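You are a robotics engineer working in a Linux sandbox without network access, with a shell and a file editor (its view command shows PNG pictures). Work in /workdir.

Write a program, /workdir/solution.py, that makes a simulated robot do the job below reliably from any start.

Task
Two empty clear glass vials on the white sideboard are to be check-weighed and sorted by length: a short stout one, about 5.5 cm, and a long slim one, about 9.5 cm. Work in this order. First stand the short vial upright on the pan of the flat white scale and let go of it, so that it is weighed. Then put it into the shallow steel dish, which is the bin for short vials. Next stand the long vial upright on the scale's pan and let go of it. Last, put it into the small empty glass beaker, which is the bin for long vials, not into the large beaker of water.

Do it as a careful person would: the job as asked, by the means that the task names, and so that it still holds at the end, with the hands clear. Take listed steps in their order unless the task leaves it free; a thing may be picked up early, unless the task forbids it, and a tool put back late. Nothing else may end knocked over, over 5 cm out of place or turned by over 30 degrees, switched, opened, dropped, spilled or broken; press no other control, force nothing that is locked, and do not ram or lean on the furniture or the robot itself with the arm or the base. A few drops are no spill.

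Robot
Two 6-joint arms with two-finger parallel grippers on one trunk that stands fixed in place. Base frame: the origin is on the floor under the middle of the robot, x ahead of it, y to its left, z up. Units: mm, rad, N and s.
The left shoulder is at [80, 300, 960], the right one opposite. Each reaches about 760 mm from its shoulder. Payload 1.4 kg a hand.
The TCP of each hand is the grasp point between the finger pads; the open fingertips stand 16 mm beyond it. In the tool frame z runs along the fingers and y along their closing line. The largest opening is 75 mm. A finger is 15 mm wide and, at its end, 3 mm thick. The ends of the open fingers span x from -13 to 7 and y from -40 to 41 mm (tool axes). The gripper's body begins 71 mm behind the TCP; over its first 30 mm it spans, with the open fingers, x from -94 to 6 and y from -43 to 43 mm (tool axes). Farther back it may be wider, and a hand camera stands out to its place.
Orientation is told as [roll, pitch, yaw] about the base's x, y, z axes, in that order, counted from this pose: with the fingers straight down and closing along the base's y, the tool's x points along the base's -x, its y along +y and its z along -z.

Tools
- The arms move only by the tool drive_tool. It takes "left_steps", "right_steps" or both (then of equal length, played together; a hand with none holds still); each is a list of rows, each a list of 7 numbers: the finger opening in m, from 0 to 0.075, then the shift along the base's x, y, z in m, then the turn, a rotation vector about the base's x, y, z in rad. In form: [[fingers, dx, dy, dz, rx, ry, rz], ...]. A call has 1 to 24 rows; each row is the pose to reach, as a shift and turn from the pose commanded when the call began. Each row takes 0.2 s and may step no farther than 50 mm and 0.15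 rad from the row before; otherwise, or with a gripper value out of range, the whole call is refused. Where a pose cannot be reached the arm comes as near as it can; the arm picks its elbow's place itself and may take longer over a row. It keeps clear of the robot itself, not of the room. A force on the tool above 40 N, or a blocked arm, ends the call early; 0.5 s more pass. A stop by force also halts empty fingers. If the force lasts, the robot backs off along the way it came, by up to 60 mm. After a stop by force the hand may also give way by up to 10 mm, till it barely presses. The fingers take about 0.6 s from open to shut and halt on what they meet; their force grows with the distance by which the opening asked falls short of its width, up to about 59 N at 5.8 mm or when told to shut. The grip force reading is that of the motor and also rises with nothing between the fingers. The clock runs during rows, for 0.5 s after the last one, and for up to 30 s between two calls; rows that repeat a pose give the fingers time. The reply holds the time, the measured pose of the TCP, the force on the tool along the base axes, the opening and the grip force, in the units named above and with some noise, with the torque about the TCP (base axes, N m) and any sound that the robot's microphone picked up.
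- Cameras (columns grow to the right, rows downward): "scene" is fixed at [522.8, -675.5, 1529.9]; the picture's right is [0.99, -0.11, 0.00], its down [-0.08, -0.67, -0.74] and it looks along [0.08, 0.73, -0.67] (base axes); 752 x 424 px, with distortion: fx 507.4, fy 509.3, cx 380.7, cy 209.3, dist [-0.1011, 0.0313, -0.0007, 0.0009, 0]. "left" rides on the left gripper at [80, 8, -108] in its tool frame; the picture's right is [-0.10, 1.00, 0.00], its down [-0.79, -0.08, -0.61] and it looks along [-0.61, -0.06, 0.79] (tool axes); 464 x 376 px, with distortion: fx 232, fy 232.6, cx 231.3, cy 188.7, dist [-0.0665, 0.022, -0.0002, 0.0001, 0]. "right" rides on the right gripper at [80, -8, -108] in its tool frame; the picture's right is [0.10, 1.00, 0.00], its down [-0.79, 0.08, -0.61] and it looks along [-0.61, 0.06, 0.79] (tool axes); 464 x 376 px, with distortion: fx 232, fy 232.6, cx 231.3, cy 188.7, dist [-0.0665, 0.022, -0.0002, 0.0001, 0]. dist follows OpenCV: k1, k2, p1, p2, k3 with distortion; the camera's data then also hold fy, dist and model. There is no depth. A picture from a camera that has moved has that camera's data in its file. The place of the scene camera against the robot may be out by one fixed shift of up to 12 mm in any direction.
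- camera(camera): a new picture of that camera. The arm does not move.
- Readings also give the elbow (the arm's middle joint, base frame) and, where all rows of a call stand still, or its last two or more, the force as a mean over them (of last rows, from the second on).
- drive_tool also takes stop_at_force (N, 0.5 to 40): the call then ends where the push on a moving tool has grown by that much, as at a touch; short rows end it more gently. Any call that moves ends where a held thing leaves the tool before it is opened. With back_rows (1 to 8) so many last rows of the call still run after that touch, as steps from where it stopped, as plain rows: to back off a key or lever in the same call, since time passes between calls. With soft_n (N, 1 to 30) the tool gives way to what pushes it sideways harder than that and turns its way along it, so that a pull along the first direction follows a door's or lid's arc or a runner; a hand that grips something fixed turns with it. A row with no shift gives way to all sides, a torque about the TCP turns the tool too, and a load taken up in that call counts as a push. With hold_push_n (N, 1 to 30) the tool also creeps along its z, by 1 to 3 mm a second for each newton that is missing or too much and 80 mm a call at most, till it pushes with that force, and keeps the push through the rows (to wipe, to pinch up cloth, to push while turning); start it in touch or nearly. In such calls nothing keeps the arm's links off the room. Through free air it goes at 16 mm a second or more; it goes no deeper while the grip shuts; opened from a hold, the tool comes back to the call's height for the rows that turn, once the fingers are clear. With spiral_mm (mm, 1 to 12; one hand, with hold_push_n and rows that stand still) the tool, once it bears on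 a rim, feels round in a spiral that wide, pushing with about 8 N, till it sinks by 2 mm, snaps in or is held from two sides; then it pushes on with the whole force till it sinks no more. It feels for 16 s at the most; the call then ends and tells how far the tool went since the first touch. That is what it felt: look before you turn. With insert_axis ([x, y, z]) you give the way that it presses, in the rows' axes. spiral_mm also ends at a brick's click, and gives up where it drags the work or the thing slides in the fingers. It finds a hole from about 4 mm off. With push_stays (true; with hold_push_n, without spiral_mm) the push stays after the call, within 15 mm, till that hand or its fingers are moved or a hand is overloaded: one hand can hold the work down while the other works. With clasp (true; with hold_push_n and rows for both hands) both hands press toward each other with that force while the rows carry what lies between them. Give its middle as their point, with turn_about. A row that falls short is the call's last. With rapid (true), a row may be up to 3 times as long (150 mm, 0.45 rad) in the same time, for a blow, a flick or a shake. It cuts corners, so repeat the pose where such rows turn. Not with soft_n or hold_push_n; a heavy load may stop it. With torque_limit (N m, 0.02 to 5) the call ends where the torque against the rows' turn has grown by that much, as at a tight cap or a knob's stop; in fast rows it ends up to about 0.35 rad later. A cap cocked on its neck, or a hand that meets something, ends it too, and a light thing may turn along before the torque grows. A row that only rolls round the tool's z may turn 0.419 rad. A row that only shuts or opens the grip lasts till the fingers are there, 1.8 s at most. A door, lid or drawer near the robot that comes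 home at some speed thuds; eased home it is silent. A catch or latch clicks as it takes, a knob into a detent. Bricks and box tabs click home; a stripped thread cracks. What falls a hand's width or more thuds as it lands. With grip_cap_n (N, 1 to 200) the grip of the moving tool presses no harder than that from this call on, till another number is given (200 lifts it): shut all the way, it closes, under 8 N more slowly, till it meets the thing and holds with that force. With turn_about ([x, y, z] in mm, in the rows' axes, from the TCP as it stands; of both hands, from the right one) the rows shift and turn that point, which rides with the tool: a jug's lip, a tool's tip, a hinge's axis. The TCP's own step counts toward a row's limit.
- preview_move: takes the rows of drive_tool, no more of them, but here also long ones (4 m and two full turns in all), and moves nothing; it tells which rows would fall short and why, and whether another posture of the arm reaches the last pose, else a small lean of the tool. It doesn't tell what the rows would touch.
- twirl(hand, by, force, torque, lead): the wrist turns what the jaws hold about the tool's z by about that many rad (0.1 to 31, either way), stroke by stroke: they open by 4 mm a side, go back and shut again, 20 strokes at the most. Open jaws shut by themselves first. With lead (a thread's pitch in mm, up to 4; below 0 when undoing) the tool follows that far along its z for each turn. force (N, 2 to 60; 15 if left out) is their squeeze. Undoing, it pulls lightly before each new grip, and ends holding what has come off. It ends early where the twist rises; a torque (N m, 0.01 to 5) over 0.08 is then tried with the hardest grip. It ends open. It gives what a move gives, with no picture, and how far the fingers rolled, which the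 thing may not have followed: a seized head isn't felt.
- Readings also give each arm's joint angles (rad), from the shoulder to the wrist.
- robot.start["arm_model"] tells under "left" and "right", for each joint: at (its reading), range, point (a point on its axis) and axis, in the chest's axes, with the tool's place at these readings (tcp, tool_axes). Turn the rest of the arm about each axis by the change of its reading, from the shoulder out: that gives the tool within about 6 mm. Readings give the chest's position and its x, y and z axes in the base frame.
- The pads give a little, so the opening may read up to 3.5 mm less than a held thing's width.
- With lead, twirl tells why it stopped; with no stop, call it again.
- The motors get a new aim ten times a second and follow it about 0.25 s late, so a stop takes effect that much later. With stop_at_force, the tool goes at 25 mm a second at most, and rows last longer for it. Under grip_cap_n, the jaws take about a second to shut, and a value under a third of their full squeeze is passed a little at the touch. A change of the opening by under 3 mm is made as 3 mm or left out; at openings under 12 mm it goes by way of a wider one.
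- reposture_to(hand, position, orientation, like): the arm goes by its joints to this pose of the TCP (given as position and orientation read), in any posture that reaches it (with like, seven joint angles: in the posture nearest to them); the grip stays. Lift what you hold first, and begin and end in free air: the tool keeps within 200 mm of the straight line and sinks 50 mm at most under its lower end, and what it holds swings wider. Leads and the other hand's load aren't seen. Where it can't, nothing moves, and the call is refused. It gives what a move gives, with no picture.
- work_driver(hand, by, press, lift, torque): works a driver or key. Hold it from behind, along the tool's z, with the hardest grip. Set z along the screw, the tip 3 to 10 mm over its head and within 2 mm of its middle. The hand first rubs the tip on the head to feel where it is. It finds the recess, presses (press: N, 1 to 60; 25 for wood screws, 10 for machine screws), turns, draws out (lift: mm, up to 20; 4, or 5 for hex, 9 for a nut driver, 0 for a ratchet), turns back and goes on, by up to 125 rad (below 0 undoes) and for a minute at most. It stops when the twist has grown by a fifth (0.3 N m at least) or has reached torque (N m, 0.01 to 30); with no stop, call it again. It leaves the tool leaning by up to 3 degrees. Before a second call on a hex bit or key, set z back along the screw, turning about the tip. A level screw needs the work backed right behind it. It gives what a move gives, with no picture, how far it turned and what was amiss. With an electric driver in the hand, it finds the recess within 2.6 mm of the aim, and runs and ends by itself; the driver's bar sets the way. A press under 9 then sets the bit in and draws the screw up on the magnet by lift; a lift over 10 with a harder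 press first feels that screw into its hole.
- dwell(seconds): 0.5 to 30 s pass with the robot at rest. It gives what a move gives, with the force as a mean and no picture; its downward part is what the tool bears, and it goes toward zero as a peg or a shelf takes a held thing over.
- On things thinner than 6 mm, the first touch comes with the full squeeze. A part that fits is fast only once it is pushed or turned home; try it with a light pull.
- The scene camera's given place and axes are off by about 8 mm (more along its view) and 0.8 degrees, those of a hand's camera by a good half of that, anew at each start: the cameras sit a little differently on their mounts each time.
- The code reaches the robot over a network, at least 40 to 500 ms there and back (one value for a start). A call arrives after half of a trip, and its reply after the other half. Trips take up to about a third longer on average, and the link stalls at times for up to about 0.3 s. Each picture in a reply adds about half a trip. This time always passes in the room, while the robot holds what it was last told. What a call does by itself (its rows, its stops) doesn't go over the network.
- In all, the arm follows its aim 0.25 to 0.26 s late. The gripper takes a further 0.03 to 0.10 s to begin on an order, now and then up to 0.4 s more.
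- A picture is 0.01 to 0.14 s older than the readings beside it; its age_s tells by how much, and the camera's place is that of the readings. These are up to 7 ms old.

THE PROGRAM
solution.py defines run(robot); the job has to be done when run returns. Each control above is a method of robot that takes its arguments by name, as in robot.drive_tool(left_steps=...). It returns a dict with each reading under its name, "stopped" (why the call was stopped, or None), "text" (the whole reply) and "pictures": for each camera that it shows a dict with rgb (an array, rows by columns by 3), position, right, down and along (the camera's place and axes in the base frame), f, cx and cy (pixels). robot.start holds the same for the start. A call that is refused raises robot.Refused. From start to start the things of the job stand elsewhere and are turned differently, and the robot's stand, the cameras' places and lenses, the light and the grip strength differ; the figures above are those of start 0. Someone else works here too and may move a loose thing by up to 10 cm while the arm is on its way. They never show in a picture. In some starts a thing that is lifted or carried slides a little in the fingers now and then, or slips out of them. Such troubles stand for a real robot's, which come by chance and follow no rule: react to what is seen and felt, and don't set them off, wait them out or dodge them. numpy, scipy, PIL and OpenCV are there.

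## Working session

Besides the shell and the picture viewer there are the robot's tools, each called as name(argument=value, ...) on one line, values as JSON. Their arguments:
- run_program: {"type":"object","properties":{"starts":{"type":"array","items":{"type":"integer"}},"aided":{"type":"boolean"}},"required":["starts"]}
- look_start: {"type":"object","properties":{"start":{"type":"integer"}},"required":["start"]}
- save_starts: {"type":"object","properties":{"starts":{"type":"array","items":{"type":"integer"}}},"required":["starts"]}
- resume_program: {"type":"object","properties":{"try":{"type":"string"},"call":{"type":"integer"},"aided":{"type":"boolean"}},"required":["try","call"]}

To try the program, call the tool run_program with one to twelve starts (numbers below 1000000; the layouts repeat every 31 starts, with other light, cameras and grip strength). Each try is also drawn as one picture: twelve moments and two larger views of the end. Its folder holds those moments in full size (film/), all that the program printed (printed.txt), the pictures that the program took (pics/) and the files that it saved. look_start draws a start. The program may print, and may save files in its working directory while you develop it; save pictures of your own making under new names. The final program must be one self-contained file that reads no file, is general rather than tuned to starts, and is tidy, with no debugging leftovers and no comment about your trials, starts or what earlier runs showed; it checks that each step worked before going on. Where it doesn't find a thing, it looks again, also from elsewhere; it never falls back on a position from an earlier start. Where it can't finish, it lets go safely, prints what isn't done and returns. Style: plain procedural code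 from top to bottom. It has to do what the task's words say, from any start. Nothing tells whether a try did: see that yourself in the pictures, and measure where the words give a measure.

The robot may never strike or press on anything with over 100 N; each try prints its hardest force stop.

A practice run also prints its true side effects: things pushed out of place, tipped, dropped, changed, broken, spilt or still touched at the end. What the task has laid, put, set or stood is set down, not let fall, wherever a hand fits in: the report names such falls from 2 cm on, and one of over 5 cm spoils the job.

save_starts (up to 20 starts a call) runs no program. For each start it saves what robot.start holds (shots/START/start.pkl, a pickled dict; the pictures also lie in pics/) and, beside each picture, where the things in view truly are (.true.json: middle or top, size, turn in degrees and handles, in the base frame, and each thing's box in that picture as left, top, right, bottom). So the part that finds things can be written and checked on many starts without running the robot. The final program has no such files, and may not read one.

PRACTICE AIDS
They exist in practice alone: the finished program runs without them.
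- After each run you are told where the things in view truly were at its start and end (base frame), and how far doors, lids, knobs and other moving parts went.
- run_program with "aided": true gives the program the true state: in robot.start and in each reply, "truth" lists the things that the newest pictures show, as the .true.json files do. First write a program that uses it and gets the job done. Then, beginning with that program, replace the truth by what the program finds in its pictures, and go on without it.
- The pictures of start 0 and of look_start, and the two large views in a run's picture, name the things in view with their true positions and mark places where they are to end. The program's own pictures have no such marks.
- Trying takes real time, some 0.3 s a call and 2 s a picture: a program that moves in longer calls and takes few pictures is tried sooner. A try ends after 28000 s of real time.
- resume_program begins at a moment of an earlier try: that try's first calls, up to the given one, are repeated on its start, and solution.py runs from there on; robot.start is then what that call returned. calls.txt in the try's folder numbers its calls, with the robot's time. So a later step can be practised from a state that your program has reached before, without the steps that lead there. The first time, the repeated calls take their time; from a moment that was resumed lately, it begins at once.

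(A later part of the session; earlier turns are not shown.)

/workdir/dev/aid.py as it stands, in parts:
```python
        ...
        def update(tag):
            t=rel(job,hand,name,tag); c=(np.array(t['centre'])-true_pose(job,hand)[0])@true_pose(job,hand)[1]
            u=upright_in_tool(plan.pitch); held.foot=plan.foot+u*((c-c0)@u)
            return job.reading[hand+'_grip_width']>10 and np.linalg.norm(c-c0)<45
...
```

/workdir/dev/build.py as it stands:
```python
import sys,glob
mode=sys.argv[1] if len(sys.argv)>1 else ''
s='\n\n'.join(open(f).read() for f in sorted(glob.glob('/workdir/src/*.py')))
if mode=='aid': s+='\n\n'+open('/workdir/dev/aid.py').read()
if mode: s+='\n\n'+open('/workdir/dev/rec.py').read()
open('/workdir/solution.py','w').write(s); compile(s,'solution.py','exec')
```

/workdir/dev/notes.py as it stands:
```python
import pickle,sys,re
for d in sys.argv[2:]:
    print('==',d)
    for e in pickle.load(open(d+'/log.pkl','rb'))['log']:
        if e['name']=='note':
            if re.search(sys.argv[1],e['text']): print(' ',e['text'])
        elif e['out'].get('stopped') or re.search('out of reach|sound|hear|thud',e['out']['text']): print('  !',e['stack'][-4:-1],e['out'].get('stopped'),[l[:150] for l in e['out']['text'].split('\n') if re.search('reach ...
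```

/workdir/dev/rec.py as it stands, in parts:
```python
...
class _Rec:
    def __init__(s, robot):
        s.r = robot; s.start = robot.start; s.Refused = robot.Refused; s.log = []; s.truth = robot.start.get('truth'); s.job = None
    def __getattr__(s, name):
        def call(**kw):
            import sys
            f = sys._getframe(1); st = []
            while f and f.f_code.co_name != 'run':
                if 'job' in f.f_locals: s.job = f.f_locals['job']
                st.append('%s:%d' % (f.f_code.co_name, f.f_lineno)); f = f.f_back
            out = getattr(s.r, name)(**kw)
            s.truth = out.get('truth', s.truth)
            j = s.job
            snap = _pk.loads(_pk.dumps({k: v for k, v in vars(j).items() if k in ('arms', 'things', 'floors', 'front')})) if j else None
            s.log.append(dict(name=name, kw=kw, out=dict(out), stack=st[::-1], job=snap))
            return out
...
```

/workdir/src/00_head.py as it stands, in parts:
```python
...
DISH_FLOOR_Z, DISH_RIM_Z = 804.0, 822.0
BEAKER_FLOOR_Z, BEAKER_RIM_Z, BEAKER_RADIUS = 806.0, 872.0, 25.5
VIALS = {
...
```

```bash
cd /workdir; python3 dev/notes.py . runs/006_start0; ls runs/006_start0 runs/006_start0/pics | head -80
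```

```text
== runs/006_start0
  mount [-5.3 -1.4 11.6] rough [1.2 1.2 2.4] 470.0
  mount [-4.4 -6.3  3.8] rough [ 1.2 -1.2  1.2] 477.0
  cal -1.1 [ 1.6 -2.4  0. ] [0.6 2.1 3.2] [0.7 4.1 2.8] [ 0.2 -0.2 -0.3] [-0.7 -4.1  2.5]
  first err 2.6 then 1.6
  open short vial foot 800.0 tilt 0 yaw -144.0 in tool [7.2 0.5 6. ] w 75.0
  shut short vial foot 800.0 tilt 0 yaw -144.0 in tool [5.6 1.6 3.7] w 20.7
  lifted short vial foot 815.0 tilt 1 yaw -144.0 in tool [7.  1.1 4.8] w 20.7
  above short vial foot 845.0 tilt 0 yaw -161.0 in tool [4.6 1.9 2.7] w 20.7
  observed short vial foot 844.0 tilt 0 yaw -161.0 in tool [4.6 2.2 2.9] w 20.7
  lower [(4.7, 824.0), (-0.8, 818.0), (-1.0, 818.0), (-1.3, 818.0)]
  down short vial foot 818.0 tilt 0 yaw -161.0 in tool [4.  2.4 2.1] w 20.7
  loose short vial foot 818.0 tilt 0 yaw -161.0 in tool [5.2 1.4 3.3] w 30.7
  back short vial foot 818.0 tilt 0 yaw -161.0 in tool [-23.1   3.3  54. ] w 51.7
  first err 5.3 then 1.7
  open short vial foot 818.0 tilt 0 yaw -161.0 in tool [5.  0.3 3.9] w 74.7
  shut short vial foot 818.0 tilt 1 yaw -172.0 in tool [4.2 2.7 2.6] w 20.7
  lifted short vial foot 827.0 tilt 9 yaw -172.0 in tool [12.1  1.4  9.6] w 20.8
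  binlook short vial foot 880.0 tilt 3 yaw -122.0 in tool [11.5 -0.8 10. ] w 20.8
  above short vial foot 826.0 tilt 9 yaw -142.0 in tool [12.  -0.8 10.7] w 20.8
  lower [(5.0, 810.0), (2.0, 807.0), (-1.4, 804.0), (-1.5, 804.0), (-1.5, 804.0)]
  down short vial foot 804.0 tilt 11 yaw -142.0 in tool [11.6  0.2 10.6] w 20.8
  loose short vial foot 804.0 tilt 0 yaw -142.0 in tool [ 0.6  0.7 15.1] w 30.8
  back short vial foot 804.0 tilt 0 yaw -142.0 in tool [-10.5  -0.1  72. ] w 51.8
  first err 1.5 then 1.5
  open long vial foot 800.0 tilt 0 yaw -39.0 in tool [10.9 -0.  12.3] w 74.8
  shut long vial foot 800.0 tilt 1 yaw -39.0 in tool [11.5  2.3 12.1] w 24.1
  lifted long vial foot 818.0 tilt 1 yaw -39.0 in tool [11.8  1.5 12.5] w 24.1
  above long vial foot 837.0 tilt 0 yaw -30.0 in tool [14.  -0.9 14.6] w 24.1
  observed long vial foot 837.0 tilt 0 yaw -30.0 in tool [13.6 -0.3 14.8] w 24.1
  lower [(1.9, 818.0), (1.5, 818.0), (1.2, 818.0)]
  down long vial foot 818.0 tilt 1 yaw -30.0 in tool [13.   0.6 14.8] w 24.1
  loose long vial foot 818.0 tilt 0 yaw -30.0 in tool [ 8.  -0.  15.2] w 34.1
  back long vial foot 818.0 tilt 0 yaw -30.0 in tool [-19.7   0.7  64.7] w 52.1
  first err 0.9 then 0.9
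  open long vial foot 818.0 tilt 0 yaw -30.0 in tool [23.   0.2 11.7] w 75.0
  shut long vial foot 818.0 tilt 1 yaw -30.0 in tool [22.6  1.9 11.7] w 24.1
  lifted long vial foot 830.0 tilt 2 yaw -30.0 in tool [23.5  0.9 12. ] w 24.1
  binlook long vial foot 878.0 tilt 15 yaw -30.0 in tool [23.2  2.  10.8] w 23.9
  above long vial foot 879.0 tilt 9 yaw -54.0 in tool [24.7 -0.7  9.6] w 23.4
  observed long vial foot 878.0 tilt 9 yaw -54.0 in tool [24.8  0.8  9.9] w 23.4
  half long vial foot 844.0 tilt 9 yaw -54.0 in tool [24.4 -0.8  9.8] w 23.4
  err 1.7
  down long vial foot 806.0 tilt 8 yaw -58.0 in tool [24.6  1.2  8.8] w 22.9
  loose long vial foot 803.0 tilt 1 yaw -61.0 in tool [25.5  0.7 17.5] w 32.9
  back long vial foot 803.0 tilt 0 yaw -58.0 in tool [36.6  1.9 74.8] w 32.9
runs/006_start0:
calls.txt
film
film.png
log.pkl
pics
printed.txt
solution.py

runs/006_start0/pics:
000_left.json
000_left.png
000_right.json
000_right.png
000_scene.json
000_scene.png
003_left.json
003_left.png
006_left.json
006_left.png
008_right.json
008_right.png
011_right.json
011_right.png
015_right.json
015_right.png
017_right.json
017_right.png
021_right.json
021_right.png
024_right.json
024_right.png
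026_right.json
026_right.png
029_right.json
029_right.png
031_left.json
031_left.png
039_right.json
039_right.png
044_right.json
044_right.png
048_right.json
048_right.png
050_right.json
050_right.png
054_right.json
054_right.png
057_right.json
057_right.png
059_right.json
059_right.png
062_right.json
062_right.png
068_right.json
068_right.png
079_right.json
079_right.png
084_right.json
084_right.png
086_right.json
086_right.png
089_right.json
089_right.png
091_right.json
091_right.png
094_right.json
094_right.png
096_right.json
096_right.png
099_right.json
099_right.png
101_left.json
101_left.png
108_right.json
108_right.png
113_right.json
113_right.png
116_right.json
116_right.png
```

View /workdir/runs/006_start0/film.png

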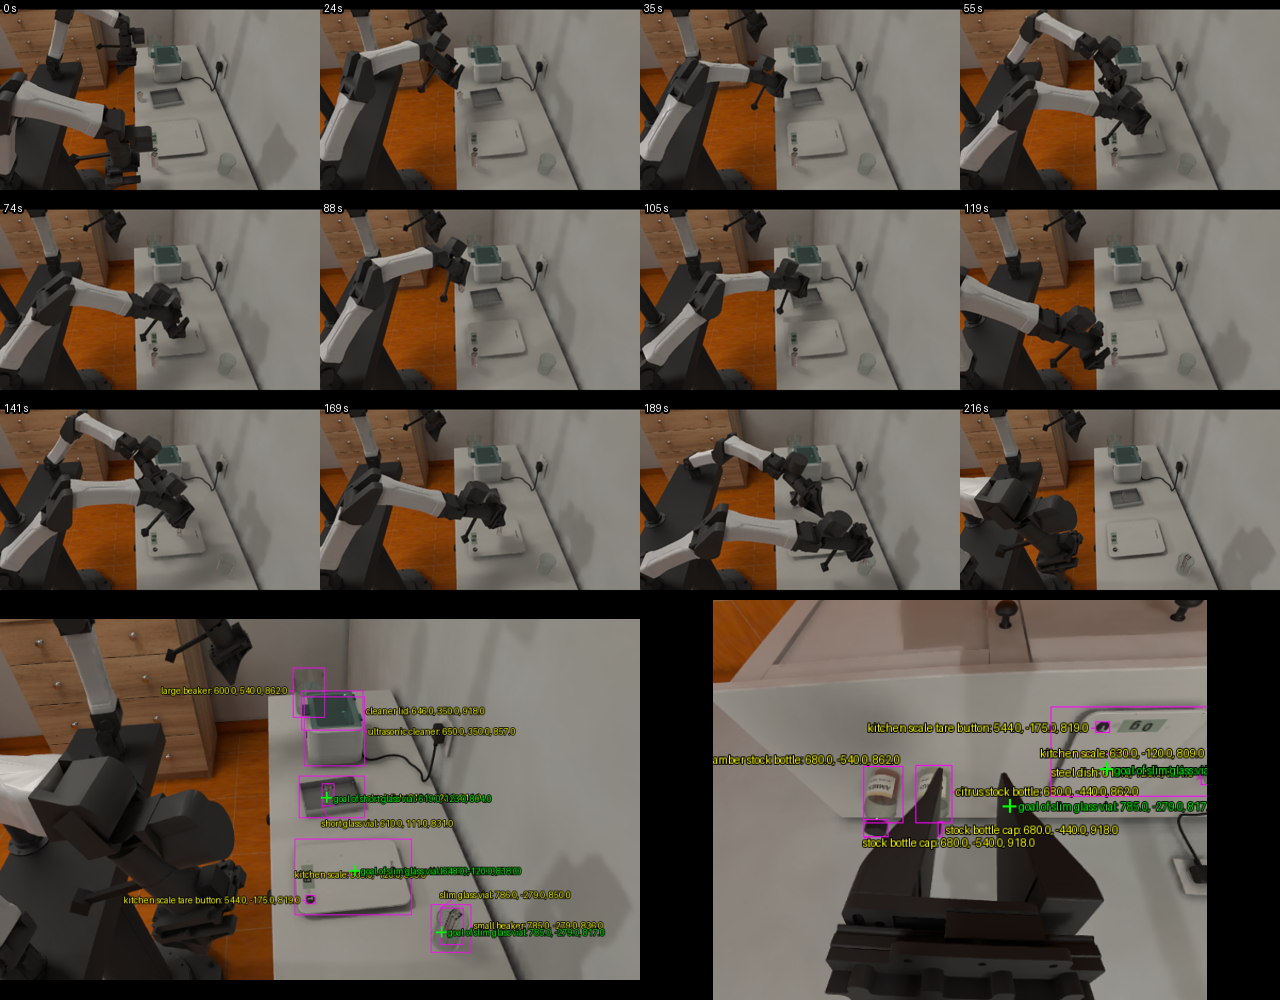

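```bash
cd /workdir; python3 - <<'E'
s=open('dev/rec.py').read()
s=s.replace("s.truth = robot.start.get('truth'); s.job = None","s.all = {t['name']: t for t in robot.start.get('truth') or []}; s.truth = list(s.all.values()); s.job = None")
s=s.replace("s.truth = out.get('truth', s.truth)","s.all.update({t['name']: t for t in out.get('truth') or []}); s.truth = list(s.all.values())")
open('dev/rec.py','w').write(s)
s=open('src/00_head.py').read()
s=s.replace("806.0, 872.0, 25.5","803.0, 872.0, 25.5")
open('src/00_head.py','w').write(s)
E
python3 dev/build.py aid; python3 - <<'E'
import pickle
L=pickle.load(open('/workdir/runs/006_start0/log.pkl','rb'))
for t in L['start']['truth']: print(t)
for e in L['log'][20:24]:
    if e['name']!='note': print(e['name'],[t['name'] for t in e['out'].get('truth',[])], e['out']['text'][:600])
E
```

```text
{'name': 'short glass vial', 'centre': [497.0, 131.0, 827.0], 'size': [21.0, 21.0, 55.0], 'yaw': -144.0, 'tilt': 0, 'foot_top_z': [800.0, 855.0]}
{'name': 'kitchen scale pan', 'top': [648.0, -120.0, 818.0], 'size': [146.0, 140.0], 'yaw': -90.0}
{'name': 'return dish', 'top': [620.0, 125.0, 804.0], 'size': [134.0, 94.0], 'yaw': -173.0}
{'name': 'slim glass vial', 'centre': [538.0, -237.0, 847.0], 'size': [18.0, 18.0, 94.0], 'yaw': -39.0, 'tilt': 0, 'foot_top_z': [800.0, 894.0]}
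{'name': 'small beaker', 'centre': [790.0, -280.0, 836.0], 'size': [58.0, 57.0, 72.0], 'yaw': -175.0, 'tilt': 0, 'foot_top_z': [800.0, 872.0]}
{'name': 'cleaner start button', 'centre': [577.0, 350.0, 839.0], 'handles': [[575.0, 350.0, 839.0]], 'moves': 'slides', 'axis': [1.0, 0.0, 0.0], 'now': -0.0, 'shut_open': [0.0, 2.0]}
{'name': 'kitchen scale tare button', 'centre': [544.0, -175.0, 819.0], 'handles': [[544.0, -175.0, 821.0]], 'moves': 'slides', 'axis': [0.0, 0.0, -1.0], 'now': -0.0, 'shut_open': [0.0, 2.0]}
{'name': 'cleaner lid', 'centre': [646.0, 350.0, 918.0], 'handles': [[570.0, 350.0, 918.0]], 'moves': 'turns', 'axis': [0.0, 1.0, 0.0], 'pivot': [716.0, 350.0, 918.0], 'now': -0.0, 'shut_open': [0.0, 105.0]}
{'name': 'ultrasonic cleaner', 'centre': [650.0, 350.0, 857.0], 'size': [200.0, 144.0, 115.0], 'yaw': -90.0, 'tilt': 0, 'foot_top_z': [800.0, 915.0]}
{'name': 'steel dish', 'centre': [620.0, 125.0, 811.0], 'size': [140.0, 100.0, 22.0], 'yaw': -173.0, 'tilt': 0, 'foot_top_z': [800.0, 822.0]}
{'name': 'kitchen scale', 'centre': [630.0, -120.0, 809.0], 'size': [170.0, 220.0, 18.0], 'yaw': -90.0, 'tilt': 0, 'foot_top_z': [800.0, 818.0]}
{'name': 'citrus stock bottle', 'centre': [680.0, -440.0, 862.0], 'size': [62.0, 62.0, 125.0], 'yaw': -90.0, 'tilt': 0, 'foot_top_z': [800.0, 925.0]}
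{'name': 'stock bottle cap', 'centre': [680.0, -440.0, 918.0], 'size': [40.0, 40.0, 18.0], 'yaw': -90.0, 'tilt': 0, 'foot_top_z': [909.0, 927.0]}
{'name': 'large beaker', 'centre': [600.0, 540.0, 862.0], 'size': [94.0, 92.0, 125.0], 'yaw': -90.0, 'tilt': 0, 'foot_top_z': [800.0, 925.0]}
{'name': 'amber stock bottle', 'centre': [680.0, -540.0, 862.0], 'size': [62.0, 62.0, 125.0], 'yaw': -90.0, 'tilt': 0, 'foot_top_z': [800.0, 925.0]}
{'name': 'stock bottle cap', 'centre': [680.0, -540.0, 918.0], 'size': [40.0, 40.0, 18.0], 'yaw': -90.0, 'tilt': 0, 'foot_top_z': [909.0, 927.0]}
camera ['short glass vial', 'kitchen scale pan', 'return dish', 'slim glass vial', 'small beaker', 'steel dish', 'cleaner start button', 'ultrasonic cleaner', 'cleaner lid', 'kitchen scale', 'top sideboard drawer', 'kitchen scale tare button', 'large beaker', 'ultrasonic cleaner cord', 'cleaner plug'] taken
drive_tool ['short glass vial', 'kitchen scale pan', 'return dish', 'slim glass vial', 'small beaker', 'steel dish', 'cleaner start button', 'ultrasonic cleaner', 'cleaner lid', 'kitchen scale', 'top sideboard drawer', 'kitchen scale tare button', 'large beaker', 'ultrasonic cleaner cord', 'cleaner plug'] time_s: 35.4
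left_position: [393.5, 360.0, 1016.2]
left_orientation: [0.002, -0.394, 0.173]
left_contact_force: [0.3, -0.2, 0.7]
left_mean force: [-0.7, -0.2, 0.55]
left_ft_torque: [0.04, 0.04, 0.02]
left_grip_width: 2.0
left_finger_force: 0.0
left_joint angles: [-0.176, 0.063, 0.0, 1.623, 1.061, 1.573, -0.003]
left_elbow: [96.1, 306.0, 1223.1]
right_position: [497.6, 133.1, 836.1]
right_orientation: [0.019, -0.798, 0.592]
right_contact_force: [0.0, 0.4, 0.3]
right_mean force: [-2.16, -1.84, 0.8]
right_ft_torque: [-0.11, 0.05, -0.02]
right_grip_width: 20.7
right_finger_force: 23.8
right_joint 
camera ['short glass vial', 'kitchen scale pan', 'return dish', 'slim glass vial', 'small beaker', 'steel dish', 'cleaner start button', 'ultrasonic cleaner', 'cleaner lid', 'kitchen scale', 'top sideboard drawer', 'kitchen scale tare button', 'large beaker', 'ultrasonic cleaner cord', 'cleaner plug'] taken
```

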